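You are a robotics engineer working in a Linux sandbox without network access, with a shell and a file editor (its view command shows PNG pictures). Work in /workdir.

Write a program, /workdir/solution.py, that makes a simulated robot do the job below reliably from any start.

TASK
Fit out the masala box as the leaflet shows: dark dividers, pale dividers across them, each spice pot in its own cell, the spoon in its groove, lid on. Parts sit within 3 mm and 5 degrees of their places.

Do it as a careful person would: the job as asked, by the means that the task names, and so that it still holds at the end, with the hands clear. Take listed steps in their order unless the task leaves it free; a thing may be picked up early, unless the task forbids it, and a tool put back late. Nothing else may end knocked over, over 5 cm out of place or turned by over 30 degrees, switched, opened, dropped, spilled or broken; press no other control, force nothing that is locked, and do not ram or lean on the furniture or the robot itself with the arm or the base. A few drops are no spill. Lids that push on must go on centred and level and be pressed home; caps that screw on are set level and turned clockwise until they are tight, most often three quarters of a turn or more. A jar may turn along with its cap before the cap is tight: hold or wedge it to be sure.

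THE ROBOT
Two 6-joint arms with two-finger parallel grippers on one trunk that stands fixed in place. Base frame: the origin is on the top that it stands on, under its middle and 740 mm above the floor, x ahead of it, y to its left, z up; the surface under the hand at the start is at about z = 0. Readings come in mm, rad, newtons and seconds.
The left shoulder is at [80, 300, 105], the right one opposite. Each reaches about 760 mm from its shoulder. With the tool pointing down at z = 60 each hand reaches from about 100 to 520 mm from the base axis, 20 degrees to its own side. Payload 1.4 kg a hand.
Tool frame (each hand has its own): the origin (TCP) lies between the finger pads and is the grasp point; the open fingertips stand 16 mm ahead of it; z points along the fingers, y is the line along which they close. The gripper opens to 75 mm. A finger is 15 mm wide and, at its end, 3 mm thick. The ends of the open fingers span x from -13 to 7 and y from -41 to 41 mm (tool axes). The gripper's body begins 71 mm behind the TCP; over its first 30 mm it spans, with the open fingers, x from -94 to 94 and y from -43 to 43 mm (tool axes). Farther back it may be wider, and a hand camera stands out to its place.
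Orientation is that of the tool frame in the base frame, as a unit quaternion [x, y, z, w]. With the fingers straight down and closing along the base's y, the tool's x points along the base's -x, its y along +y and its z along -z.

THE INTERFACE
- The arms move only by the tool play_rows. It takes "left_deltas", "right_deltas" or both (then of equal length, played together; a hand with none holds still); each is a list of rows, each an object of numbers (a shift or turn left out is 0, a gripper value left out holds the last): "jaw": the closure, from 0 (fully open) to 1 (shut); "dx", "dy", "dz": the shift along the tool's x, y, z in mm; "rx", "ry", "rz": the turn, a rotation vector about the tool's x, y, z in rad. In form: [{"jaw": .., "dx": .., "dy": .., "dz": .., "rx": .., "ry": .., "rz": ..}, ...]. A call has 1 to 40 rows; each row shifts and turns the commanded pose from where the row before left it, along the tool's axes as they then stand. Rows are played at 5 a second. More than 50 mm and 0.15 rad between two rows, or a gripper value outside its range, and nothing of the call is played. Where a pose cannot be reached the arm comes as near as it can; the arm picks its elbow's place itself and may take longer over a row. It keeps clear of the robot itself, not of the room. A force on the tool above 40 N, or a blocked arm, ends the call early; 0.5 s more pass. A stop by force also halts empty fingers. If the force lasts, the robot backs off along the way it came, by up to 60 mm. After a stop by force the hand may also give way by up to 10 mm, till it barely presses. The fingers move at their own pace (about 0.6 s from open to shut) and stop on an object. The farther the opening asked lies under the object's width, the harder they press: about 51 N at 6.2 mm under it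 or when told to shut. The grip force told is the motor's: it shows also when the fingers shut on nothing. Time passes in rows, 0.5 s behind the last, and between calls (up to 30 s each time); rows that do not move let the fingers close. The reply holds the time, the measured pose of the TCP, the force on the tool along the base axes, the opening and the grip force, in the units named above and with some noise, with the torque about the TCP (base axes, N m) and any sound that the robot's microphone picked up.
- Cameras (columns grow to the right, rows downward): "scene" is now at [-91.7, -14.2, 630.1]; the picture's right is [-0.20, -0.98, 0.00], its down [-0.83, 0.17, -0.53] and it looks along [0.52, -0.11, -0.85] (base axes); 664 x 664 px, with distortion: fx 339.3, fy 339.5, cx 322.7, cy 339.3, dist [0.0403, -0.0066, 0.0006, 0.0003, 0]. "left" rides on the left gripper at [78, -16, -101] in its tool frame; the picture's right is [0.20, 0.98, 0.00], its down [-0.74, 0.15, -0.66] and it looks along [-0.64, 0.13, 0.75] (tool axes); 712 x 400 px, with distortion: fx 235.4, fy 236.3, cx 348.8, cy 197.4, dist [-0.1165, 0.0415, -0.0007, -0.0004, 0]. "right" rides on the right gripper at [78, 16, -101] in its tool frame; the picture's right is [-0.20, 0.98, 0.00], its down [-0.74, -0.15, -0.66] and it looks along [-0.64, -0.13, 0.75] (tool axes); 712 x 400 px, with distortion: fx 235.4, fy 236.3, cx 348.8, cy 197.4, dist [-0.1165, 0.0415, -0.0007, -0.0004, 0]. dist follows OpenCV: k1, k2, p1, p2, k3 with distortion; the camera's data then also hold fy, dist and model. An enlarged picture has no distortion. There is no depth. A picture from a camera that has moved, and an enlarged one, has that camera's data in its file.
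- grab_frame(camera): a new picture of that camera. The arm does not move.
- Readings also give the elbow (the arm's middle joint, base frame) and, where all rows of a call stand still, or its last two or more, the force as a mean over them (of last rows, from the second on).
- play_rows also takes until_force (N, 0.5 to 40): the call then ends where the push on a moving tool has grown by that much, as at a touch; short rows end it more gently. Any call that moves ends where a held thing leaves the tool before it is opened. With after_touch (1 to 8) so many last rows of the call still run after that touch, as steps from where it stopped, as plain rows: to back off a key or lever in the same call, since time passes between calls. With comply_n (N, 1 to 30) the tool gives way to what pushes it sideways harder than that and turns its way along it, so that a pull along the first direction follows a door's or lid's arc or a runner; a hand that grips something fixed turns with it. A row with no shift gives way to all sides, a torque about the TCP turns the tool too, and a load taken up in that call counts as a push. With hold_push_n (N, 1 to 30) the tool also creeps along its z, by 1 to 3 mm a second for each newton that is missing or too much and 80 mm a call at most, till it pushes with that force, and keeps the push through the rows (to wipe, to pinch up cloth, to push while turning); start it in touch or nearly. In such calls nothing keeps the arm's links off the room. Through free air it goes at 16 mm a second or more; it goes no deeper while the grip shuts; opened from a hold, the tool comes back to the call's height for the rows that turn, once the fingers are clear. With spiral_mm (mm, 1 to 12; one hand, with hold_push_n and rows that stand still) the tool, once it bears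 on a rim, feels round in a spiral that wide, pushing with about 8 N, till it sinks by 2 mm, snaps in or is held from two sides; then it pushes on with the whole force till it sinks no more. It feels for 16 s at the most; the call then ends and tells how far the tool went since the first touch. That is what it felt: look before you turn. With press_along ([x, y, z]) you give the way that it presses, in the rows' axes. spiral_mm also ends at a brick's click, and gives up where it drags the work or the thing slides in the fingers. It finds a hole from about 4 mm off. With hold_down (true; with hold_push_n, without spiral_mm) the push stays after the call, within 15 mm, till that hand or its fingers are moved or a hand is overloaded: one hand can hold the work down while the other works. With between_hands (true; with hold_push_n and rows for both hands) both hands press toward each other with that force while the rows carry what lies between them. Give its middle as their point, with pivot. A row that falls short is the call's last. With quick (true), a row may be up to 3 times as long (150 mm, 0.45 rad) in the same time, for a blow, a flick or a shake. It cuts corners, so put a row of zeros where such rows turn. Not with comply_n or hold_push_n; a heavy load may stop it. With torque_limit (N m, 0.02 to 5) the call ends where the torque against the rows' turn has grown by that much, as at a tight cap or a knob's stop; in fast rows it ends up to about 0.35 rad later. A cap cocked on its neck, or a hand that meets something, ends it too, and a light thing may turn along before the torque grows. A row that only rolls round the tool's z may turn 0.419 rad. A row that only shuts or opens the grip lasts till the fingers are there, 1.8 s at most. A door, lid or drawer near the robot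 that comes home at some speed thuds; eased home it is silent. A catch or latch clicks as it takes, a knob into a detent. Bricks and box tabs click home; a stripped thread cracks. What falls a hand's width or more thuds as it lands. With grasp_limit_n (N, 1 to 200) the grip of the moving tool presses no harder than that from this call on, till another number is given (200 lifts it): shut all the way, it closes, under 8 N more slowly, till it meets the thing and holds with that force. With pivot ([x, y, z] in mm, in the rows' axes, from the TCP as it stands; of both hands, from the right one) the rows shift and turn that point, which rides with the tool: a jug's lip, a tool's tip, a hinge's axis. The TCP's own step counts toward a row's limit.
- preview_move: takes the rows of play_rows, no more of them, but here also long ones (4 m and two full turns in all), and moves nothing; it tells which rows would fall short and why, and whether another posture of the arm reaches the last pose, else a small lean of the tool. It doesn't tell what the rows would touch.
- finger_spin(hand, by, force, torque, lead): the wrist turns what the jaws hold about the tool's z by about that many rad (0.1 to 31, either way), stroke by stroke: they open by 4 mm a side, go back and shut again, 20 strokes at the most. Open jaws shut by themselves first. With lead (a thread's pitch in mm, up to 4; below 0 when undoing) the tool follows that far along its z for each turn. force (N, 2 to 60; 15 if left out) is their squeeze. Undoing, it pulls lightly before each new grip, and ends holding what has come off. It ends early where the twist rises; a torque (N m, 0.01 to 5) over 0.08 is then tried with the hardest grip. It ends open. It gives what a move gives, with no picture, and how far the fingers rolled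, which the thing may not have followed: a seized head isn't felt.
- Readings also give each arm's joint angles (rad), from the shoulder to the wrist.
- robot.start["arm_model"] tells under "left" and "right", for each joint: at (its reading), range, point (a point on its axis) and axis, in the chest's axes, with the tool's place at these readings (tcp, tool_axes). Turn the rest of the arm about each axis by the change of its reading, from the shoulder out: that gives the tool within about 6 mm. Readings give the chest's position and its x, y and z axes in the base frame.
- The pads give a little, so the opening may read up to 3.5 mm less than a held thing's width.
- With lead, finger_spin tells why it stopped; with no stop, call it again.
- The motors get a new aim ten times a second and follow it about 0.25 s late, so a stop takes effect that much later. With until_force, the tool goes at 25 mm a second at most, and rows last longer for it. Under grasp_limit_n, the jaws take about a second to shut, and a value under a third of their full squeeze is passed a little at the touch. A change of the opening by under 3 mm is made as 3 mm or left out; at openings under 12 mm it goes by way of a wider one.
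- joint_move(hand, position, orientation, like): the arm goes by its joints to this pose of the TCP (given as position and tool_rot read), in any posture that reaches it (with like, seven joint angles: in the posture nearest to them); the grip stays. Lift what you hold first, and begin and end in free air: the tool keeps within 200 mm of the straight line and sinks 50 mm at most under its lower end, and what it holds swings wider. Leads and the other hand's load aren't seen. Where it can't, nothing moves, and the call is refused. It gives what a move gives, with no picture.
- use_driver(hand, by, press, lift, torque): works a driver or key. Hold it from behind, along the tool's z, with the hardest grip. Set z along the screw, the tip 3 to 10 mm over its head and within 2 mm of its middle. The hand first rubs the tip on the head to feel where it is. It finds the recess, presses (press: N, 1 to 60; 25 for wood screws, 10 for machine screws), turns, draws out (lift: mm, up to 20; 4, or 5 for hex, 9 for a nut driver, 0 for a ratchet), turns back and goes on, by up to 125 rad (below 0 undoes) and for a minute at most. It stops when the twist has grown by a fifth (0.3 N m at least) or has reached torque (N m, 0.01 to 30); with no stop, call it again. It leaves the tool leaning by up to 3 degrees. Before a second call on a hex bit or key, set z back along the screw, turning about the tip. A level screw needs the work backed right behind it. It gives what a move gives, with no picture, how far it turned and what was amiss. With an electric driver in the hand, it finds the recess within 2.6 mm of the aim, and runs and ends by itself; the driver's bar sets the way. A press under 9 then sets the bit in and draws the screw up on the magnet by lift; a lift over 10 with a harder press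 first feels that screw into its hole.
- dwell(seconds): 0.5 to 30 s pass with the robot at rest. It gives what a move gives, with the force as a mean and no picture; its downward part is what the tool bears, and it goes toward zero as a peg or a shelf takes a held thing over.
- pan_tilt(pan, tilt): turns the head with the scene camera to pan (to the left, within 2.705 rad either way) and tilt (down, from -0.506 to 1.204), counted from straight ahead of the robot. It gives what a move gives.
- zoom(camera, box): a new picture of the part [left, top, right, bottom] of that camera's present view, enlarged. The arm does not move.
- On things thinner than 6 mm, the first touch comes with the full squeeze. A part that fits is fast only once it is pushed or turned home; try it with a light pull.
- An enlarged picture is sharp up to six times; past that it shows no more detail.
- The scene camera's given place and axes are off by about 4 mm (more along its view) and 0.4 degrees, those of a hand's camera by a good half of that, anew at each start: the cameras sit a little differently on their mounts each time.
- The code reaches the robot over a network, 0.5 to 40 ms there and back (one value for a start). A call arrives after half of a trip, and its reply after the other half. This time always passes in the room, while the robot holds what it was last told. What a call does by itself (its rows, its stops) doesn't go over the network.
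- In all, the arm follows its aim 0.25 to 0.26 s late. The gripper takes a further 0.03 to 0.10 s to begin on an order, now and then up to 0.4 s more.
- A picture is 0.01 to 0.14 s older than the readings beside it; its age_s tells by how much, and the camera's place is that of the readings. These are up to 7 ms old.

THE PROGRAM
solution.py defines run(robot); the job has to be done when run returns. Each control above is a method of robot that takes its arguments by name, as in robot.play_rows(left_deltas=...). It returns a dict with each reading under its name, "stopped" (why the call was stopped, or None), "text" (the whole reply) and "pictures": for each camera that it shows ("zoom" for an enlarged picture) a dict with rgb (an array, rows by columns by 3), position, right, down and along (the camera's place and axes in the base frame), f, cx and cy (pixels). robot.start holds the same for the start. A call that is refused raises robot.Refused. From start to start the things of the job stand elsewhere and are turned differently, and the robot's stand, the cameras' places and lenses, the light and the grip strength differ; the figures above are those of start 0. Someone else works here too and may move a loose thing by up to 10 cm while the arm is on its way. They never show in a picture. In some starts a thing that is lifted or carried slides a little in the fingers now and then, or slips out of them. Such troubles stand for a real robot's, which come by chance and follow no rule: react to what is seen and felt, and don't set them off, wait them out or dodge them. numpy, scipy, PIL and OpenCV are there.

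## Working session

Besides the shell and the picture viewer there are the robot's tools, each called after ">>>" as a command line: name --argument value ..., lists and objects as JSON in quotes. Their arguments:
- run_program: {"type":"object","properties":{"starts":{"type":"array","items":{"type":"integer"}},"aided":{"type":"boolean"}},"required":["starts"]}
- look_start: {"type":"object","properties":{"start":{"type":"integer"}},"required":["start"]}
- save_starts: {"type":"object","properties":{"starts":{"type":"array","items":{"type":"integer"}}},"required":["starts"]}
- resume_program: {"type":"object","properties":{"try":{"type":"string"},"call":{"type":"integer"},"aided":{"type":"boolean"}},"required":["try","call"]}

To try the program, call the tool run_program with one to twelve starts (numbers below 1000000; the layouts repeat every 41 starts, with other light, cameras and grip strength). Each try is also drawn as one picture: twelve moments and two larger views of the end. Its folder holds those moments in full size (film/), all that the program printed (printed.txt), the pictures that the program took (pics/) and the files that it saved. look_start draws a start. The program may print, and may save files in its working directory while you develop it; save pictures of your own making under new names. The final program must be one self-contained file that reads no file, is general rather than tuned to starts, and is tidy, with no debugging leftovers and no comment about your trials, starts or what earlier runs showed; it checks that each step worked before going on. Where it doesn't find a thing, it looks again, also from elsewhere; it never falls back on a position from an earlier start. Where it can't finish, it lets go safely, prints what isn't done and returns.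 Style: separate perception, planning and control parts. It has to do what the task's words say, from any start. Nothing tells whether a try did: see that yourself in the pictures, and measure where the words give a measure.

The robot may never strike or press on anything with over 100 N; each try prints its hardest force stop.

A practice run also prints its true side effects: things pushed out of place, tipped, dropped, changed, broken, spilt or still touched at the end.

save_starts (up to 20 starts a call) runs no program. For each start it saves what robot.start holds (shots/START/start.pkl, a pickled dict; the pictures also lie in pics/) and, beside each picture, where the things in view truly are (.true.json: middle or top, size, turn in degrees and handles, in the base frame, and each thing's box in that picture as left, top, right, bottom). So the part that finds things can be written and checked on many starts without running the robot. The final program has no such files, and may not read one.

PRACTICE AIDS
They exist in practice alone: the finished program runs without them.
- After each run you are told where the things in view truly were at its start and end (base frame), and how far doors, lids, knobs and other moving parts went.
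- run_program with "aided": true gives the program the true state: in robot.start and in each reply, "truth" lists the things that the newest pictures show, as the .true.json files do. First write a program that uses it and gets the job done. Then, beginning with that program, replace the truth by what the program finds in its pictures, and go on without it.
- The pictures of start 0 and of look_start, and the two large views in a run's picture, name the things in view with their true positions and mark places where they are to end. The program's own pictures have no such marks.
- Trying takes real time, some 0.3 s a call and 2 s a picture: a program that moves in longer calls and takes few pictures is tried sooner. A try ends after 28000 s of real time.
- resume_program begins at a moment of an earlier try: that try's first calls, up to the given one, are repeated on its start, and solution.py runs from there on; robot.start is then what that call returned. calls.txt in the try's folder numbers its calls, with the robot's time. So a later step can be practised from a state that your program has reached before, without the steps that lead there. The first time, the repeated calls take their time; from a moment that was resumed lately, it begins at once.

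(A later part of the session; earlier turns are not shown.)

```bash
cd /workdir/dev/s; cat 50_eyes.py
```

```text
# ======================================================================================
# Perception: the cameras at work
# ======================================================================================

class SceneCamera:
    """The camera on the head. Its unknowns tell how far its given pose is off."""

    name, arm, play = "scene", None, spread(0.3, 0.02)

    def __init__(self, picture, estimate):
        self.lens, self.given, self.estimate = Lens(picture), camera_pose(picture), estimate
        self.unknowns = estimate.add(np.r_[3, 3, 5, np.full(3, 0.3 * DEG)])

    @property
    def pose(self):
        return self.given @ twist(self.estimate.values[self.unknowns])


class HandCamera:
    """The camera on a hand. Its unknowns are those of the arm; its play is what they cannot explain."""

    play = spread(1.2, 0.2)

    def __init__(self, picture, arm):
        self.name, self.arm, self.unknowns = arm.hand, arm, arm.model.unknowns
        self.lens, self.mount = Lens(picture), inv(arm.reading) @ camera_pose(picture)

    @property
    def pose(self):
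        return self.arm.pose @ self.mount


class FingerOutline:
    """The open fingers' silhouette as their own camera sees it, in the tool's frame."""

    CORNERS = np.array([(-39.0, 0.8, -29.4), (-3.15, -1.4, 10.2), (7.0, -0.65, 12.6), (8.8, 1.5, 12.7),
                        (8.9, 6.3, -14.6), (9.15, 17.3, -41.5)])

    def __init__(self, opening):
        points, tangents = [], []
        for a, b, count in zip(self.CORNERS, self.CORNERS[1:], (32, 6, 2, 20, 24)):
            for side in (np.array([1, 1, 1]), np.array([1, -1, 1])):
                points.append((a + np.linspace(0.12, 0.88, count)[:, None] * (b - a) + (0, opening / 2, 0)) * side)
                tangents.append(np.tile((b - a) * side, (count, 1)))
        self.points, self.tangents = np.vstack(points), np.vstack(tangents)

    def outline(self, eye):
        return self.points, self.tangents

    def hides(self, eye, points, skin):
        return np.zeros(len(points), bool)


def alone(shape):
    return [(shape, np.eye(4))]


def cover_ball(view, centre, radius):
    way = centre - view.camera[:3, 3]
    across = np.cross(way, (0.01, 0.02, 1))
    across /= np.linalg.norm(across)
    view.cover(centre + circle(radius, 0, 12)[:, :2] @ (across, np.cross(way, across) / np.linalg.norm(way)), 1)


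class Eyes:
    """Takes pictures and keeps the world's things, and the arms' models, in step with them."""

    # The least score at which each kind of thing counts as seen where nothing was known of it.
    ENOUGH = {"leaflet": 0.7, "box": 0.56, "lid": 0.58, "rack": 0.55, "rest": 0.5, "pot": 0.55,
              "spoon": 0.45, "dark": 0.5, "pale": 0.5}
    # Turns of a thing that its pattern on the map leaves open.
    LOOKALIKES = {"box": (0, 90, 180, 270), "rest": (0, 180)}
    # Ever wider searches round a known place: beside it, in height, in lean, and by how much ENOUGH is eased.
    WIDENINGS = ((0.5, 0.3, 0.1, 0.2), (5, 3, 0.7, 0.14), (13, 6, 1.5, 0.05))

    def __init__(self, robot, arms, world):
        self.robot, self.arms, self.world, self.estimate = robot, arms, world, world.estimate
        picture = robot.start["pictures"]["scene"]
        self.scene = SceneCamera(picture, self.estimate)
        self.head = self.home = tuple(robot.start["head pan, tilt"])
        self.table_chroma = None
        self.table_chroma, self.brightness = table_colour(self._view(self.scene, picture))
        world.widen_table(TopView(self._view(self.scene, picture), 0, self.brightness).table_points())

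    # ---- pictures ----

    def _view(self, camera, picture):
        if camera is self.scene:
            camera.given = camera_pose(picture)
        view = View(picture, camera, self.table_chroma)
        for arm in self.arms.values():
            tool, fingers = arm.pose, finger_points(arm.opening)
            for side in (-1, 1):
                view.cover(apply(tool, fingers[fingers[:, 1] * side > 0]), view.lens.f[0] / 120)
            if arm is camera.arm:
                view.cover(apply(tool, grid((-94, -40, 20), (-50, 0, 50), (-56, -100))))
                continue
            body = body_balls(arm.hand)
            balls = [*np.c_[apply(tool, body[:, :3]), body[:, 3]], *arm_balls(arm.hand, arm.q),
                     *((*BASES[arm.hand][:2], z, 48) for z in (40, 100))]
            for *centre, radius in balls:
                cover_ball(view, np.array(centre), radius)
        return view

    def turn_head(self, pan=0.0):
        """Turns the head to this angle from where it first looked."""
        head = (self.home[0] + pan, self.home[1])
        if head != self.head:
            self.robot.pan_tilt(pan=head[0], tilt=head[1])
            self.head = head
            self.estimate.loosen(self.scene.unknowns, np.r_[np.ones(3), np.full(3, 0.1 * DEG)])

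    def picture(self, camera):
        return self._view(camera, self.robot.grab_frame(camera=camera.name)["pictures"][camera.name])

    def close_up(self, camera, points, most=6.0):
        """An enlarged picture of the region round these points."""
        lens = camera.lens
        pixels = np.clip(lens.pixels(apply(inv(camera.pose), points)), 0, lens.size - 1)
        low, high = pixels.min(0), pixels.max(0)
        size = lens.size * np.clip(((high - low + 8) / lens.size).max(), 1 / most, 0.99)
        corner = np.clip((low + high - size) / 2, 0, lens.size - 1 - size)
        box = [int(value) for value in (*corner, *(corner + size))]
        return self._view(camera, self.robot.zoom(camera=camera.name, box=box)["pictures"]["zoom"])

    def look(self, camera, thing):
        """A picture of a thing, enlarged if the thing is small or far."""
        if camera is self.scene or thing.kind in ("pot", "rest", "spoon"):
            return self.close_up(camera, self._extent(thing, thing.pose, 20))
        return self.picture(camera)

    def _extent(self, thing, at, margin):
        corners = np.vstack([apply(T, shape.corners) for shape, T in self.world.group(thing)])
        return apply(at, grid(*zip(corners.min(0) - (margin, margin, 0), corners.max(0) + (margin, margin, 0))))

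    def shown(self, view, thing):
        """The share of a thing's outline that nothing else should hide in this view."""
        points = apply(thing.pose, thing.shape.points[::7])
        hidden = hidden_by(self.world.around(thing), view.camera[:3, 3], points)
        return np.mean(view.open_at(view.project(points)) & ~hidden)

    # ---- from fits to the estimate ----

    def _play(self, camera, at):
        carry = adjoint(inv(at) @ camera.pose)
        return carry @ camera.play @ carry.T

    def _doubt(self, camera, thing=None, at=None):
        """The covariance of the pose at which a camera should see a thing, or else a fixed pose."""
        if thing is None:
            return self.estimate.doubt(lambda: inv(camera.pose) @ at, camera.unknowns) + self._play(camera, at)
        return (self.estimate.doubt(lambda: inv(camera.pose) @ thing.pose, camera.unknowns + thing.unknowns)
                + self._play(camera, thing.pose))

    def _learn(self, view, thing, fit, slop=0.0):
        """Takes in a fit of a thing that stands on the table. Returns its pose as the camera sees it then."""
        camera, seen = view.source, inv(view.camera) @ fit.pose
        along_sight = np.r_[inv(seen)[:3, 3], 0, 0, 0] * 0.6 / thing.radius
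        noise = (fit.noise + self._play(camera, fit.pose) + np.outer(along_sight, along_sight)
                 + spread(slop, (0.5, 0.5, 30) if thing.kind == "pot" else 0.05 + 0.2 * slop))
        sighting = (lambda: inv(camera.pose) @ thing.pose, camera.unknowns + thing.unknowns, seen, noise)
        if self.estimate.surprise(*sighting) > 25:
            thing.nudged(20)
        self.estimate.learn(*sighting)
        view.camera = camera.pose
        return view.camera @ seen

    def _seen(self, fit, thing, least=60, ease=0.0):
        return fit.score >= self.ENOUGH[thing.kind] - ease and fit.count >= least

    # ---- calibration ----

    def calibrate_mount(self, camera):
        """Finds how a camera sits on its hand from where the open fingers show. Returns whether that worked."""
        arm = camera.arm
        fingers, carry = FingerOutline(arm.opening), adjoint(camera.mount)
        views = [self.picture(camera), self.close_up(camera, apply(arm.pose, fingers.points))]
        for view in views:
            view.covered[:] = 0
        fit = Fit(views, alone(fingers), arm.pose, carry @ spread((2, 2, 3.5), 0.25) @ carry.T, starts=300)
        if fit.score > 0.6:
            camera.mount = inv(fit.pose) @ camera.pose
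        return fit.score > 0.6

    def calibrate_arm(self, camera):
        """Teaches an arm's model from one view of all that stands on the table. Returns whether that worked."""
        box, leaflet, view = self.world.box, self.world.leaflet, self.picture(camera)
        parts = [(shape, inv(box.pose) @ T) for shape, T in self.world.around(leaflet)]
        others = [(leaflet.shape, leaflet.pose)] if leaflet.known else []
        fit = Fit([view], parts, box.pose, self._doubt(camera, box), others, starts=400)
        if fit.score < 0.5 or fit.count < 300:
            return False
        self._learn(view, box, fit, slop=0.5)
        return True

    # ---- searching ----

    def survey(self, view):
        """Looks in one view for all that stands on the table and is not known."""
        brightness = self._table_brightness(view)
        if view.source is self.scene:
            self.world.widen_table(TopView(view, 0, brightness).table_points())
        for thing in (self.world.box, self.world.leaflet, self.world.lid, self.world.rack, self.world.rest):
            if not thing.known:
                self._search(view, thing, brightness)
                view.camera = view.source.pose
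        if any(pot.place is None for pot in self.world.pots.values()):
            self._search_pots(view, brightness)
        for thing in self.world.things:
            if thing.place is None:
                self._search_haunts(view, thing)

    def _table_brightness(self, view):
        bare = (view.foreign < 0.05) & (view.covered == 0)
        return np.median(view.logs[bare, 1]) if bare.sum() > 2000 else self.brightness

    def _unexplained(self, top):
        """Where on a map there is room for something that is not known yet."""
        points = top.points.reshape(-1, 3)
        free = self.world.inside_table(points) > 0
        for shape, T in self.world.around():
            local = apply(inv(T), points[free])
            outside = np.maximum(shape.bounds[0] - local, local - shape.bounds[1])[:, :2].max(1)
            free[free] = outside > (-20 if shape is LEAFLET else 5)
        return free.reshape(top.open.shape)

    def _search(self, view, thing, brightness):
        camera, (height, pattern) = view.source, pattern_of(thing, self.world)
        top = TopView(view, height, brightness)
        upright = pose(ry(LEAFLET_LEAN if thing.kind == "leaflet" else 0))
        places = top.places(pattern, self._unexplained(top))
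        if thing.last_seen is not None and view.open_at(view.project(thing.last_seen[:3, 3])):
            places.insert(0, grounded(thing.last_seen))
        for place in places:
            near = view if thing.kind == "leaflet" else self.close_up(camera, self._extent(thing, place, 25))
            guesses = [place @ flat(0, 0, turn * DEG) @ upright for turn in self.LOOKALIKES.get(thing.kind, (0,))]
            fit = max((Fit([near], self.world.group(thing), guess,
                           spread((7, 7, 1), (0.2, 0.2, 3.5)) + self._doubt(camera, at=guess), self.world.around(thing))
                       for guess in guesses), key=lambda fit: fit.score)
            if self._seen(fit, thing, 150):
                if thing.kind == "leaflet":
                    thing.put(None, grounded(fit.pose @ inv(upright)) @ upright)
                else:
                    thing.stand(grounded(fit.pose), 30)
                    self._learn(near, thing, fit)
                return

    def _search_pots(self, view, brightness):
        camera, pots = view.source, self.world.pots
        missing = [colour for colour, pot in pots.items() if pot.place is None]
        top = TopView(view, POT_HEIGHT, brightness)
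        top.open &= ~hidden_by(self.world.around(), view.camera[:3, 3], top.points.reshape(-1, 3)).reshape(top.open.shape)
        found = []
        for place in top.discs(self._unexplained(top), len(missing) + 5):
            if len(found) < len(missing) and all(apart(place, fit.pose) > 45 for _, fit, _ in found):
                near = self.close_up(camera, apply(place, grid((-50, 50), (-50, 50), (0, POT_HEIGHT))), 5)
                cov = spread((4, 4, 1), (0.2, 0.2, 0.01)) + self._doubt(camera, at=place)
                fit = Fit([near], alone(POT), place, cov, self.world.around())
                colour = top_colour(near, fit.pose, brightness)
                if fit.score >= self.ENOUGH["pot"] and fit.count > 80 and colour is not None:
                    found.append((near, fit, colour))
        gaps = np.array([[colour_gap(colour, name) for name in missing] for *_, colour in found]).reshape(-1, len(missing))
        for i, j in zip(*linear_sum_assignment(gaps)):
            (near, fit, colour), pot = found[i], pots[missing[j]]
            log(f'   colour {missing[j]} {colour * 100} gap {gaps[i, j]:.2f} next {sorted(colour_gap(colour, n) for n in CELLS if n != missing[j])[0]:.2f} {camera.name}')
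            if gaps[i, j] < 0.4:
                pot.stand(grounded(fit.pose), 30)
                self._learn(near, pot, fit)

    def _search_haunts(self, view, thing):
        """Looks for a lost part where it has lain before or was about to be put."""
        for base, place in reversed(thing.haunts):
            if base.known and self.shown(view, base) > 0.5:
                near = self.look(view.source, base)
                at = self.locate(near, base)
                seen = None if at is None else self.in_base(near, thing, at @ place)
                if seen is not None:
                    thing.put(base, inv(at) @ seen)
                    return

    # ---- measuring what is known ----

    def locate(self, view, thing):
        """The pose at which a camera sees a thing that stands on the table, or None.

        It is off by what the arm's model is off, so the hand reaches it all the better.
        """
        parts, others = self.world.group(thing), self.world.around(thing)
        if thing.kind == "rack":  # its dividers lean this way or that
            parts, others = parts[:1], others + [(shape, thing.pose @ T) for shape, T in parts[1:]]
        doubt, best = self._doubt(view.source, thing), None
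        for beside, height, lean, ease in self.WIDENINGS:
            turn = 0.01 if thing.kind == "pot" else beside / thing.radius / DEG
            fit = Fit([view], parts, thing.pose, doubt + spread((beside, beside, height), (lean, lean, turn)),
                      others, int(120 + 30 * beside))
            neighbour = any(shape is thing.shape and apart(T, fit.pose) < 30 for shape, T in others)
            if self._seen(fit, thing, ease=ease) and not neighbour and (best is None or fit.score > best.score + 0.03):
                best = fit
            if best is not None and (best.score > max(self.ENOUGH[thing.kind], thing.score - 0.04) or beside > 1):
                thing.score = best.score
                return self._learn(view, thing, best)
        return None

    def _either(self, views, thing, guess, narrow, wide, margin=0.05):
        """Fits a single part twice. Returns the narrow fit, and the wide one if that is clearly better, else None."""
        fit, wider = (Fit(views, alone(thing.shape), guess, cov, self.world.around(thing), starts)
                      for cov, starts in ((narrow, 60), (narrow + wide, 250)))
        better = wider.score * min(1.0, wider.count / max(fit.count, 1)) ** 0.5 > fit.score + margin
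        if better: log(f'   SLID {v6(inv(fit.pose) @ wider.pose)}')
        return fit, (wider if better else None)

    def in_base(self, view, thing, guess):
        """The pose of a part that should lie in or on another at this guess, or None."""
        if thing.kind in SLOTS:
            fit = Fit([view], alone(thing.shape), guess, spread((0.6, 0.6, 0.5), (1.5, 0.3, 0.3)), self.world.around(thing))
            return guess if self._seen(fit, thing, 30) else None
        if thing.kind != "lid" and view.source is not self.scene:
            view = self.close_up(view.source, self._extent(thing, guess, 5))
        spin = 0.01 if thing.kind == "pot" else 1.0
        fit, wider = self._either([view], thing, guess, spread((1.5, 1.5, 0.2), (0.2, 0.2, spin)),
                                  spread((2, 2, 5), (4, 4, 2 * spin)))
        if wider and change(guess, wider.pose)[2] > -1:  # nothing lies lower than its place
            fit = wider
        return fit.pose if self._seen(fit, thing, 30) else None

    def in_hand(self, view, thing):
        """Finds how a thing sits between the fingers, also if it has slid there. Returns whether it shows."""
        arm, carry = thing.base, adjoint(inv(thing.gripped) @ shift(z=9))
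        spin = spread(0, (0, 0, 1.0 if thing.kind == "lid" else 0.0))
        slide = carry @ spread((5, 0.01, 5), (0.01, 7, 0.01)) @ carry.T + 16 * spin
        guess, firm = arm.pose @ thing.gripped, spread((1.0, 0.4, 1.0), (0.7, 1.0, 0.5))
        if thing.kind in SLOTS:
            ends = apply(thing.pose, thing.shape.corners)
            near_end = ends[apply(inv(arm.pose), ends)[:, 0] > 0]
            view = self.close_up(arm.camera, np.vstack([near_end, apply(arm.pose, grid((0, 75), (-12, 12), (-10, 10)))]))
            firm = spread((0.5, 0.35, 0.4), 0.5)
        elif thing.kind == "lid":
            guess = thing.pose
        else:
            view = self.close_up(arm.camera, self._extent(thing, thing.pose, 3))
        fit, slid = self._either([view], thing, guess, carry @ firm @ carry.T + spin, slide,
                                 0.08 if thing.kind in SLOTS else 0.05)
        if not self._seen(slid or fit, thing, 30):
            return False
        thing.put(arm, inv(arm.pose) @ (slid or fit).pose)
        if slid:
            thing.gripped = thing.place
        return True
```

```bash
cd /workdir/dev/s; cat 60_planning.py 70_control.py
```

```text
# ======================================================================================
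# Planning
# ======================================================================================

@dataclass
class Handling:
    """How one kind of part is taken and set down."""

    width: float        # between the fingers
    top: float          # the height of what the fingers hold
    depth: float        # how far below that the fingertips go
    approach: float     # the opening on the way down to it
    release: float      # the opening that lets it go
    hover: float        # how far over its place it clears everything
    entry: float        # how far over its place it begins to go in
    play: float         # how well it is lined up before that
    seated: float       # how far over its place it may be let go
    grips: tuple        # the hand's headings on it, in degrees
    turns: tuple        # the turns that leave it looking the same
    off_centre: float = 0.0     # how far towards the camera it is held, so that its end is in view
    best_tilt: float = 0.0      # the hand's tilt, in degrees, from which the camera sees it best

    def grip(self, heading, tilt):
        """The tool's pose in the part's frame."""
        R = pointing(heading, tilt)
        lowest = (np.array([(8, 0, FINGERTIP), (-5, 0, FINGERTIP)]) @ R[2]).min()
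        middle = -rz(heading)[:, 0] * self.off_centre * (1 - 0.62 * max(0, tilt)) - R @ (0, 0, 9)
        return pose(R, (*middle[:2], self.top - self.depth - lowest))


ALL_ROUND, BOTH_WAYS = tuple(range(0, 360, 15)), (0, 180)
DIVIDER_HANDLING = Handling(4, DIVIDER_HEIGHT, 17, 22, 15, 38, 28, 1.1, 4.0, BOTH_WAYS, BOTH_WAYS, 12, 23)
HANDLING = {"dark": DIVIDER_HANDLING, "pale": DIVIDER_HANDLING,
            "pot": Handling(50, POT_HEIGHT, 14, 75, 58, 50, 28, 1.6, 4.0, ALL_ROUND, ALL_ROUND),
            "spoon": Handling(9, 6, 7, 32, 15, 36, 14, 1.6, 5.0, BOTH_WAYS, (0,)),
            "lid": Handling(20, 56, 17, 50, 45, 36, 10, 1.2, 3.5, ALL_ROUND, BOTH_WAYS)}
PICK_HOVER = 48.0
TILTS = np.array([0, 8, 16, 23, 30, 36, 42, 47, 52, -10, -20, -30]) * DEG

HULLS = {"box": Shape([(-98, 98, -114, 114, 0, RIM)], step=50),
         "lid": Shape([(-98, 98, -114, 114, 0, 33)], drums=[(0, 0, 10, 33, 56)], step=50),
         "rack": Shape([(-88, 88, -50, 50, 0, 32)], step=50),
         "rest": Shape([(-56, 56, -15, 15, 0, 19)], step=50),
         "leaflet": Shape([(0, 70, -210, 210, 0, 300)], step=50), "pot": POT}
MAST = Shape([(-150, -70, -45, 45, 0, 700)], drums=[(-60, 0, 60, 0, 60)], step=200)
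ARM_FOOT = Shape([(-36, 36, -100, 100, 0, 20)], drums=[(5, 0, 55, 0, 150)], step=200)
BEYOND_TABLE = 75.0


def raised(T, height):
    return shift(z=height) @ T


def approach_opening(thing):
    how = HANDLING[thing.kind]
    return how.release if isinstance(thing.base, Thing) and thing.base.kind == "box" else how.approach


def load_points(thing):
    """Points on a carried thing, in its own frame."""
    if thing.kind == "pot":
        return np.vstack([circle(POT_RADIUS, z, 10) for z in (0, 21, POT_HEIGHT)])
    low, high = HULLS.get(thing.kind, thing.shape).bounds
    steps = [np.linspace(low[i], high[i], 2 + int((high[i] - low[i]) / 25)) for i in (0, 1)]
    return grid(*steps, (0, min(high[2], 33)))


def centred(thing, place):
    """A thing's place in the tool's frame once the fingers have closed on it and squared it."""
    axis = place[:3, 2] if thing.kind in ("pot", "lid") else None
    if axis is None:
        across = place[:3, 1] * np.sign(place[1, 1])
        turn = rot(np.cross(across, (0, 1, 0)))
    else:
        turn = rot(np.cross(axis, axis * (1, 0, 1)))
    held = apply(place, (0, 0, HANDLING[thing.kind].top - 8))
    return pose(turn, held * (1, 0, 1)) @ shift(*-held) @ place


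def misfit(thing, at, place):
    """How far a thing's farthest point lies beside its place, and how high its highest foot stands over it."""
    off = inv(place) @ at
    if thing.kind == "pot":
        return np.hypot(*off[:2, 3]), off[2, 3] + POT_RADIUS * np.sin(lean_of(off))
    feet = grid(*thing.shape.bounds.T[:2], [0])
    moved = apply(off, feet) - feet
    return np.abs(moved[:, :2]).max(), moved[:, 2].max()


def in_place(thing, base, target, within=2.3):
    if thing.base is not base or not thing.known:
        return False
    off = min((inv(target @ flat(0, 0, turn * DEG)) @ thing.place for turn in HANDLING[thing.kind].turns),
              key=lambda off: abs(yaw_of(off)))
    turned = thing.kind != "pot" and abs(yaw_of(off)) > 3.5 * DEG
    return np.linalg.norm(off[:3, 3]) < within and lean_of(off) < 4 * DEG and not turned


class Transfer:
    """One arm's way to take a thing and to set it down at target, a pose in the frame of base."""

    def __init__(self, cost, arm, grip, base, target):
        self.cost, self.arm, self.grip, self.base, self.target = cost, arm, grip, base, target

    @property
    def goal(self):
        return self.target if self.base is None else self.base.pose @ self.target


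class Planner:
    def __init__(self, world, arms):
        self.world, self.arms = world, arms
        self.barred = {arm: [] for arm in arms.values()}

    # ---- room ----

    def _obstacles(self):
        """The things that stand in the way, each with a shape that covers it."""
        for thing in self.world.things:
            if thing.known and not isinstance(thing.base, Arm):
                if thing.kind in HULLS or thing.base is None:
                    yield thing, HULLS.get(thing.kind, thing.shape)

    def _gaps(self, arm, stances, opening, load=None, touching=()):
        """For each stance, a tool pose with its joints: the least gap to the surroundings, and to the robot itself.

        The fingers may be in among the things given as touching. The other arm is taken to be parked.
        """
        fingers, body = finger_points(opening), body_balls(arm.hand)
        carried = np.zeros((0, 3)) if load is None else apply(load.place, load_points(load))
        hand = np.vstack([fingers, carried, body[:, :3]])
        links_at = np.array([arm_balls(arm.hand, q) for _, q in stances])
        points = np.concatenate([[apply(T, hand) for T, _ in stances], links_at[..., :3]], 1)
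        radii = np.r_[np.zeros(len(fingers) + len(carried)), body[:, 3], links_at[0, :, 3]]
        index = np.arange(len(radii))
        is_finger, is_link = index < len(fingers), index >= len(hand)
        flattened = points.reshape(-1, 3)

        def gaps_to(shape, T):
            return shape.distance(apply(inv(T), flattened)).reshape(points.shape[:2]) - radii

        outer = np.where(is_finger & bool(touching), np.inf, points[..., 2] - radii)
        outer = np.minimum(outer, self.world.inside_table(flattened).reshape(outer.shape) + BEYOND_TABLE - radii)
        for thing, hull in self._obstacles():
            outer = np.minimum(outer, np.where(is_finger & (thing in touching), np.inf, gaps_to(hull, thing.pose)))
        inner = gaps_to(MAST, np.eye(4))
        for other in self.arms.values():
            inner = np.minimum(inner, np.where(is_link & (other is arm), np.inf, gaps_to(ARM_FOOT, shift(*BASES[other.hand]))))
            if other is arm:
                balls, counted = links_at[:, None, :2], ~is_link
            else:
                body = body_balls(other.hand)
                body[:, :3] = apply(tool_at(other.hand, other.park), body[:, :3])
                balls, counted = np.vstack([arm_balls(other.hand, other.park), body])[None, None], True
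            between_balls = np.linalg.norm(points[:, :, None] - balls[..., :3], axis=-1) - balls[..., 3]
            inner = np.minimum(inner, np.where(counted, between_balls.min(2) - radii, np.inf))
        return outer.min(1), inner.min(1)

    def clearance(self, arm, stances, opening, load=None):
        return np.minimum(*self._gaps(arm, stances, opening, load))

    def bar(self, arm, tool):
        """Notes a tool pose at which the arm turned out not to be able to work."""
        q = arm.model.joints(tool)
        if q is not None:
            self.barred[arm].append(q)

    def _near_barred(self, arm, q):
        distances = np.array([np.linalg.norm(q - other) for other in self.barred[arm]])
        return np.inf if (distances < 0.06).any() else 8 * np.exp(-0.5 * (distances / 0.35) ** 2).sum()

    def strain(self, arm, tools, hover, opening, touching):
        """What speaks against working at each of these tool poses and over it; infinite where it cannot be done."""
        costs, stances = np.full(len(tools), np.inf), {}
        for i, T in enumerate(tools):
            if joint_room(joints_for(arm.hand, T)) > -0.1:
                pair = [(at, arm.model.joints(at)) for at in (T, raised(T, hover))]
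                if min(joint_room(q) for _, q in pair) > 0.03:
                    stances[i] = pair
        if stances:
            gaps = self._gaps(arm, sum(stances.values(), []), opening, touching=touching)
            for (i, pair), outer, inner in zip(stances.items(), *(part.reshape(-1, 2).min(1) for part in gaps)):
                room, q = min(joint_room(q) for _, q in pair), pair[0][1]
                if min(outer, inner) > 2.5:
                    costs[i] = (25 * max(0, 0.18 - room) + 6 * max(0, 0.8 - q[2]) + 0.4 * abs(q[5]) + abs(q[4])
                                + 0.5 * max(0, 14 - outer) + 0.12 * max(0, 55 - inner) + self._near_barred(arm, q))
        return costs

    # ---- which arm, which grip ----

    def _heading_costs(self, arm, thing, at, tilt, headings, hover, opening, touching):
        how = HANDLING[thing.kind]
        costs = self.strain(arm, [at @ how.grip(h * DEG, tilt) for h in headings], hover, opening, touching)
        return dict(zip(headings, costs))

    def transfers(self, thing, start, base, target, arms=None):
        """The best way for each arm that can take the thing from start to target, the best first."""
        how, best = HANDLING[thing.kind], {}
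        goal = target if base is None else base.pose @ target
        for arm, tilt in itertools.product(arms or self.arms.values(), TILTS):
            slant = (0.1 * abs(tilt / DEG - how.best_tilt) * (3 if how.best_tilt else 1)
                     + (0.1 * max(0, abs(tilt) / DEG - 25)) ** 2 + (tilt < 0))
            if arm in best and best[arm].cost < slant:
                continue
            picks = self._heading_costs(arm, thing, start, tilt, how.grips, PICK_HOVER, approach_opening(thing),
                                        (thing, thing.base))
            if min(picks.values()) == np.inf:
                continue
            places = self._heading_costs(arm, thing, goal, tilt, how.grips, how.hover + 10, how.release, (thing, base))
            cost, heading, turn = min((slant + picks[h] + places[(h + turn) % 360], h, turn)
                                      for h in how.grips for turn in how.turns)
            if cost < (best[arm].cost if arm in best else np.inf):
                best[arm] = Transfer(cost, arm, how.grip(heading * DEG, tilt), base, target @ flat(0, 0, turn * DEG))
        return sorted(best.values(), key=lambda transfer: transfer.cost)

    def pairing(self, things, targets):
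        """Gives each of some things that are alike the target that suits it."""
        def cost(thing, target):
            options = self.transfers(thing, thing.pose, self.world.box, target)
            return options[0].cost if options else 1e3
        return min((list(zip(things, order)) for order in itertools.permutations(targets)),
                   key=lambda pairs: sum(cost(*pair) for pair in pairs))

    def free_spots(self, thing):
        """Places on the table with room for this thing, those in reach of both arms first."""
        spots = grid(np.arange(130, 520, 35), np.arange(-560, 561, 35), [10])
        gaps = np.min([hull.distance(apply(inv(other.pose), spots)) for other, hull in self._obstacles() if other is not thing]
                      + [ARM_FOOT.distance(spots - base) - 50 for base in BASES.values()]
                      + [self.world.inside_table(spots) - 30], 0) - thing.radius
        spots, gaps = spots[gaps > 5], gaps[gaps > 5]
        order = np.argsort(np.hypot(spots[:, 0] - 230, 1.3 * spots[:, 1]) - 4 * np.minimum(gaps, 35))
        return [flat(x, y) for x, y, _ in spots[order]]

    def next_transfer(self, thing, base, target):
        """The transfer to make now: straight to the target, or first to a spot from where that is easier."""
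        options = self.transfers(thing, thing.pose, base, target)
        if thing.kind == "pot" and (not options or options[0].cost > 13):
            for spot in self.free_spots(thing)[:6]:
                onward = self.transfers(thing, spot, base, target)
                first = onward and self.transfers(thing, thing.pose, None, spot)
                if first:
                    first[0].cost = max(first[0].cost, onward[0].cost) + 5
                    options.append(first[0])
        if not options:
            raise Trouble(f"no arm can bring the {thing.name} to its place")
        return min(options, key=lambda transfer: transfer.cost)

    # ---- ways ----

    def _way(self, arm, end, load, rise, pull):
        """Stances from here to the joints given, lifted by rise and drawn in by pull on the way."""
        here, there = arm.pose, arm.model.true(end)
        count = int(max(np.abs(end - arm.q).max() / 0.1, (np.linalg.norm(there[:3, 3] - here[:3, 3]) + 2 * rise) / 25)) + 2
        lowest, stances = min(here[2, 3], there[2, 3]), []
        for part in np.linspace(0, 1, count + 1)[1:-1]:
            hump = min(1.0, 5 * min(part, 1 - part))
            along = part * part * (3 - 2 * part)
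            q = arm.q + (end - arm.q) * along
            T = arm.model.true(q)
            if load is not None:
                up = (T @ load.place)[:3, 2]
                T[:3, :3] = rot(np.cross(up, (0, 0, 1)) * min(1.0, 2 * hump)) @ T[:3, :3]
            T[:3, 3] -= rz(q[0])[:, 0] * pull * hump
            T[2, 3] = max(T[2, 3], lowest + (max(here[2, 3], there[2, 3], lowest + rise) - lowest) * hump * (rise > 0))
            bent = arm.model.joints(T)
            q = np.clip(q if bent is None or np.abs(bent - q).max() > 1.2 else bent, JOINT_LOW + 0.02, JOINT_HIGH - 0.02)
            stances.append((arm.model.true(q), q))
        return [(here, arm.q), *stances, (there, end)]

    def routes(self, arm, end):
        """Lists of joint angles along ways to these: first those with room to spare, then the tight ones."""
        load, tight = self.world.load(arm), []
        for rise, pull in ((25, 0), (0, 0), (55, 0), (25, 70), (100, 0), (70, 130), (70, -90), (170, 50), (170, -120)):
            stances = self._way(arm, end, load, rise, pull)
            gaps = self.clearance(arm, stances, max(arm.opening, 60 * (load is None)), load)
            from_start, to_end = (np.array([np.linalg.norm(T[:3, 3] - stances[i][0][:3, 3]) for T, _ in stances])
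                                  for i in (0, -1))
            wanted = np.minimum(18, np.minimum(gaps[0] + 0.15 * from_start, gaps[-1] + 0.15 * to_end) - 3)
            lack, route = (wanted - gaps).max(), [q for _, q in stances[1:]]
            if lack <= 0:
                yield route
            elif lack < 12:
                tight.append((lack, route))
        yield from (route for _, route in sorted(tight, key=lambda entry: entry[0]))

    def aside(self, arm):
        """The stance in which a loaded arm keeps its load upright and is least in the way."""
        load, options = self.world.load(arm), []
        for swing, far in itertools.product(np.arange(-60, 61, 20) * DEG, (260, 340, 420)):
            R = rz(swing - arm.q[0]) @ arm.pose[:3, :3]
            T = pose(R, BASES[arm.hand] + rz(swing)[:, 0] * far + (0, 0, 150))
            q = arm.model.joints(T)
            if joint_room(q) > 0.03 and self.clearance(arm, [(T, q)], arm.opening, load)[0] > 25:
                options.append((abs(T[1, 3]) - 0.5 * T[0, 3], q))
        return max(options, key=lambda option: option[0])[1] if options else arm.q

    def sweep(self, likely):
        """Pairs of an arm and a point for it to overlook: first the likely points, then the whole table."""
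        pairs = [(min(self.arms.values(), key=lambda arm: np.linalg.norm(point - BASES[arm.hand])), point) for point in likely]
        return pairs + [(arm, BASES[arm.hand] + rz(swing * DEG)[:, 0] * far) for arm in self.arms.values()
                        for swing, far in ((0, 560), (50, 520), (100, 330), (0, 330), (-50, 520), (-100, 330))]

    def viewpoints(self, arm, point):
        """Clear stances from which the hand's camera overlooks this point, with differing wrists."""
        way = point[:2] - BASES[arm.hand][:2]
        azimuth, far = np.arctan2(way[1], way[0]), np.hypot(*way)
        for roll, height, back in ((0, 200, 110), (45, 150, 70), (-45, 150, 70), (0, 130, 60), (25, 230, 160)):
            for tilt in (12, 20, 30, 40):
                R = rz(azimuth) @ ry(-tilt * DEG) @ pointing(roll * DEG)
                ahead = rz(azimuth + 0.6 * roll * DEG)[:, 0] * (back + 2.5 * (tilt - 12))
                T = pose(R, BASES[arm.hand] + rz(azimuth)[:, 0] * np.clip(far, 330, 560) - ahead + (0, 0, height))
                q = arm.model.joints(T)
                if joint_room(q) > 0.05 and self.clearance(arm, [(T, q)], FULL_OPENING)[0] > 35:
                    yield q
                    break


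# ======================================================================================
# Control
# ======================================================================================

MOST_ROWS = 40


def straight(start, end, step=30.0, turn=0.12):
    """Poses along a straight line, the last of them at its end."""
    way = change(start, end)
    count = int(max(np.linalg.norm(way[:3]) / step, np.linalg.norm(way[3:]) / turn)) + 1
    return [between(start, end, (i + 1) / count) for i in range(count)]


def offset_like(T, actual, wanted):
    """T, shifted and turned about its own origin as it takes to get from actual to wanted."""
    return pose(wanted[:3, :3] @ actual[:3, :3].T @ T[:3, :3], T[:3, 3] + wanted[:3, 3] - actual[:3, 3])


def rows_along(aims):
    """The rows that lead from the first of these poses through the others."""
    return [dict(zip(("dx", "dy", "dz", "rx", "ry", "rz"), change(A, B).tolist())) for A, B in zip(aims, aims[1:])]


class Hands:
    """Moves the arms. Tool poses are true ones, as far as the arms' models know them."""

    def __init__(self, robot, arms, planner):
        self.robot, self.arms, self.planner = robot, arms, planner

    def _take(self, reply):
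        for arm in self.arms.values():
            arm.read(reply)
        return reply

    def play(self, arm, aims, jaw=None):
        """Leads the commanded pose through these aims. Returns why that was cut short, or None."""
        for first in range(0, len(aims), MOST_ROWS):
            rows = rows_along([arm.aim, *aims[first:first + MOST_ROWS]])
            if jaw is not None:
                rows[0]["jaw"] = float(jaw)
            reply = self._take(self.robot.play_rows(**{f"{arm.hand}_deltas": rows}))
            arm.aim = aims[first + len(rows) - 1]
            if reply["stopped"] or "out of reach" in reply["text"]:
                arm.aim, arm.aim_sure = arm.reading, False
                return reply["stopped"] or f"the {arm.hand} arm fell short"
        return None

    def _would_follow(self, arm, aims):
        """Asks the robot whether it can follow these aims."""
        picked = [aims[i] for i in np.linspace(len(aims) - 1, 0, min(len(aims), MOST_ROWS)).astype(int)[::-1]]
        try:
            reply = self.robot.preview_move(**{f"{arm.hand}_deltas": rows_along([arm.aim, *picked])})
        except self.robot.Refused:
            return False
        return "fall short" not in reply["text"]

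    def _anchor(self, arm):
        """Makes the commanded pose a known one again; the hand must be in free air."""
        if not arm.aim_sure:
            aim = arm.reading
            try:
                self._take(self.robot.joint_move(hand=arm.hand, position=aim[:3, 3].tolist(),
                                                 orientation=Rotation.from_matrix(aim[:3, :3]).as_quat().tolist()))
                arm.aim, arm.aim_sure = aim, True
            except self.robot.Refused:
                arm.aim = aim

    def _way(self, arm, end, onward=()):
        """Aims along a clear way to these joint angles, or None. The robot has to accept them and the onward ones."""
        for other in self.arms.values():
            if other is not arm and not other.parked and end is not arm.park:
                self.travel(other, other.park)
        self._anchor(arm)
        for route in itertools.islice(self.planner.routes(arm, end), 5):
            aims = [arm.aim]
            for q in route:
                aims += straight(aims[-1], tool_at(arm.hand, q), 45, 0.14)
            if self._would_follow(arm, [*aims[1:], *onward]):
                return aims[1:]
        return None

    def can_reach(self, arm, end):
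        return self._way(arm, end) is not None

    def can_work(self, arm, tool, hover):
        """Whether the arm can get over this tool pose, down to it, and a little to each side of it."""
        stances = [arm.model.joints(T) for T in (raised(tool, hover), *(shift(*p) @ tool for p in circle(6, -1, 4)))]
        if any(q is None for q in stances):
            return False
        return self._way(arm, stances[0], [tool_at(arm.hand, q) for q in stances[1:]]) is not None

    def travel(self, arm, end, opening=None):
        """Takes the arm along a clear way to these joint angles."""
        aims = self._way(arm, end)
        if aims is None:
            raise Trouble(f"the {arm.hand} arm has no clear way")
        stopped = self.play(arm, aims, None if opening is None else 1 - opening / FULL_OPENING)
        if stopped:
            raise Trouble(stopped)

    def travel_to(self, arm, tool, opening=None):
        end = arm.model.joints(tool)
        if joint_room(end) < 0:
            raise Trouble(f"the {arm.hand} arm cannot get there")
        self.travel(arm, end, opening)

    def aim_for(self, arm, tool):
        """The command that brings the tool to this pose, if it trails its command as it does now."""
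        return offset_like(arm.aim, arm.reading, arm.reading_at(tool))

    def go(self, arm, tool, step=20.0):
        """Moves in a straight line. Returns why that was stopped, or None."""
        aims = straight(arm.aim, self.aim_for(arm, tool), step)
        return self.play(arm, aims + aims[-1:])

    def settle(self, arm, tool, level=1.0, height=2.0, turn=0.5, tries=4):
        """Corrects until the readings put the tool this near to the pose, in mm and degrees."""
        for _ in range(tries):
            off = arm.pose[:3, 3] - tool[:3, 3]
            if np.hypot(*off[:2]) < level and abs(off[2]) < height and np.linalg.norm(change(arm.pose, tool)[3:]) < turn * DEG:
                return
            stopped = self.go(arm, tool)
            if stopped:
                raise Trouble(stopped)

    def wiggle(self, arm, aim, place, radius, turn):
        """Circles what the hand holds at this place in it, twisting it to and fro, and comes back."""
        middle = aim @ place
        path = [flat(radius * np.cos(a), radius * np.sin(a), turn * np.sin(0.6 * a)) for a in np.arange(1, 13) * np.pi / 3]
        self.play(arm, [middle @ step @ inv(place) for step in path] + [aim])

    def jaws(self, arm, opening):
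        self.play(arm, [arm.aim], 1 - opening / FULL_OPENING)
```

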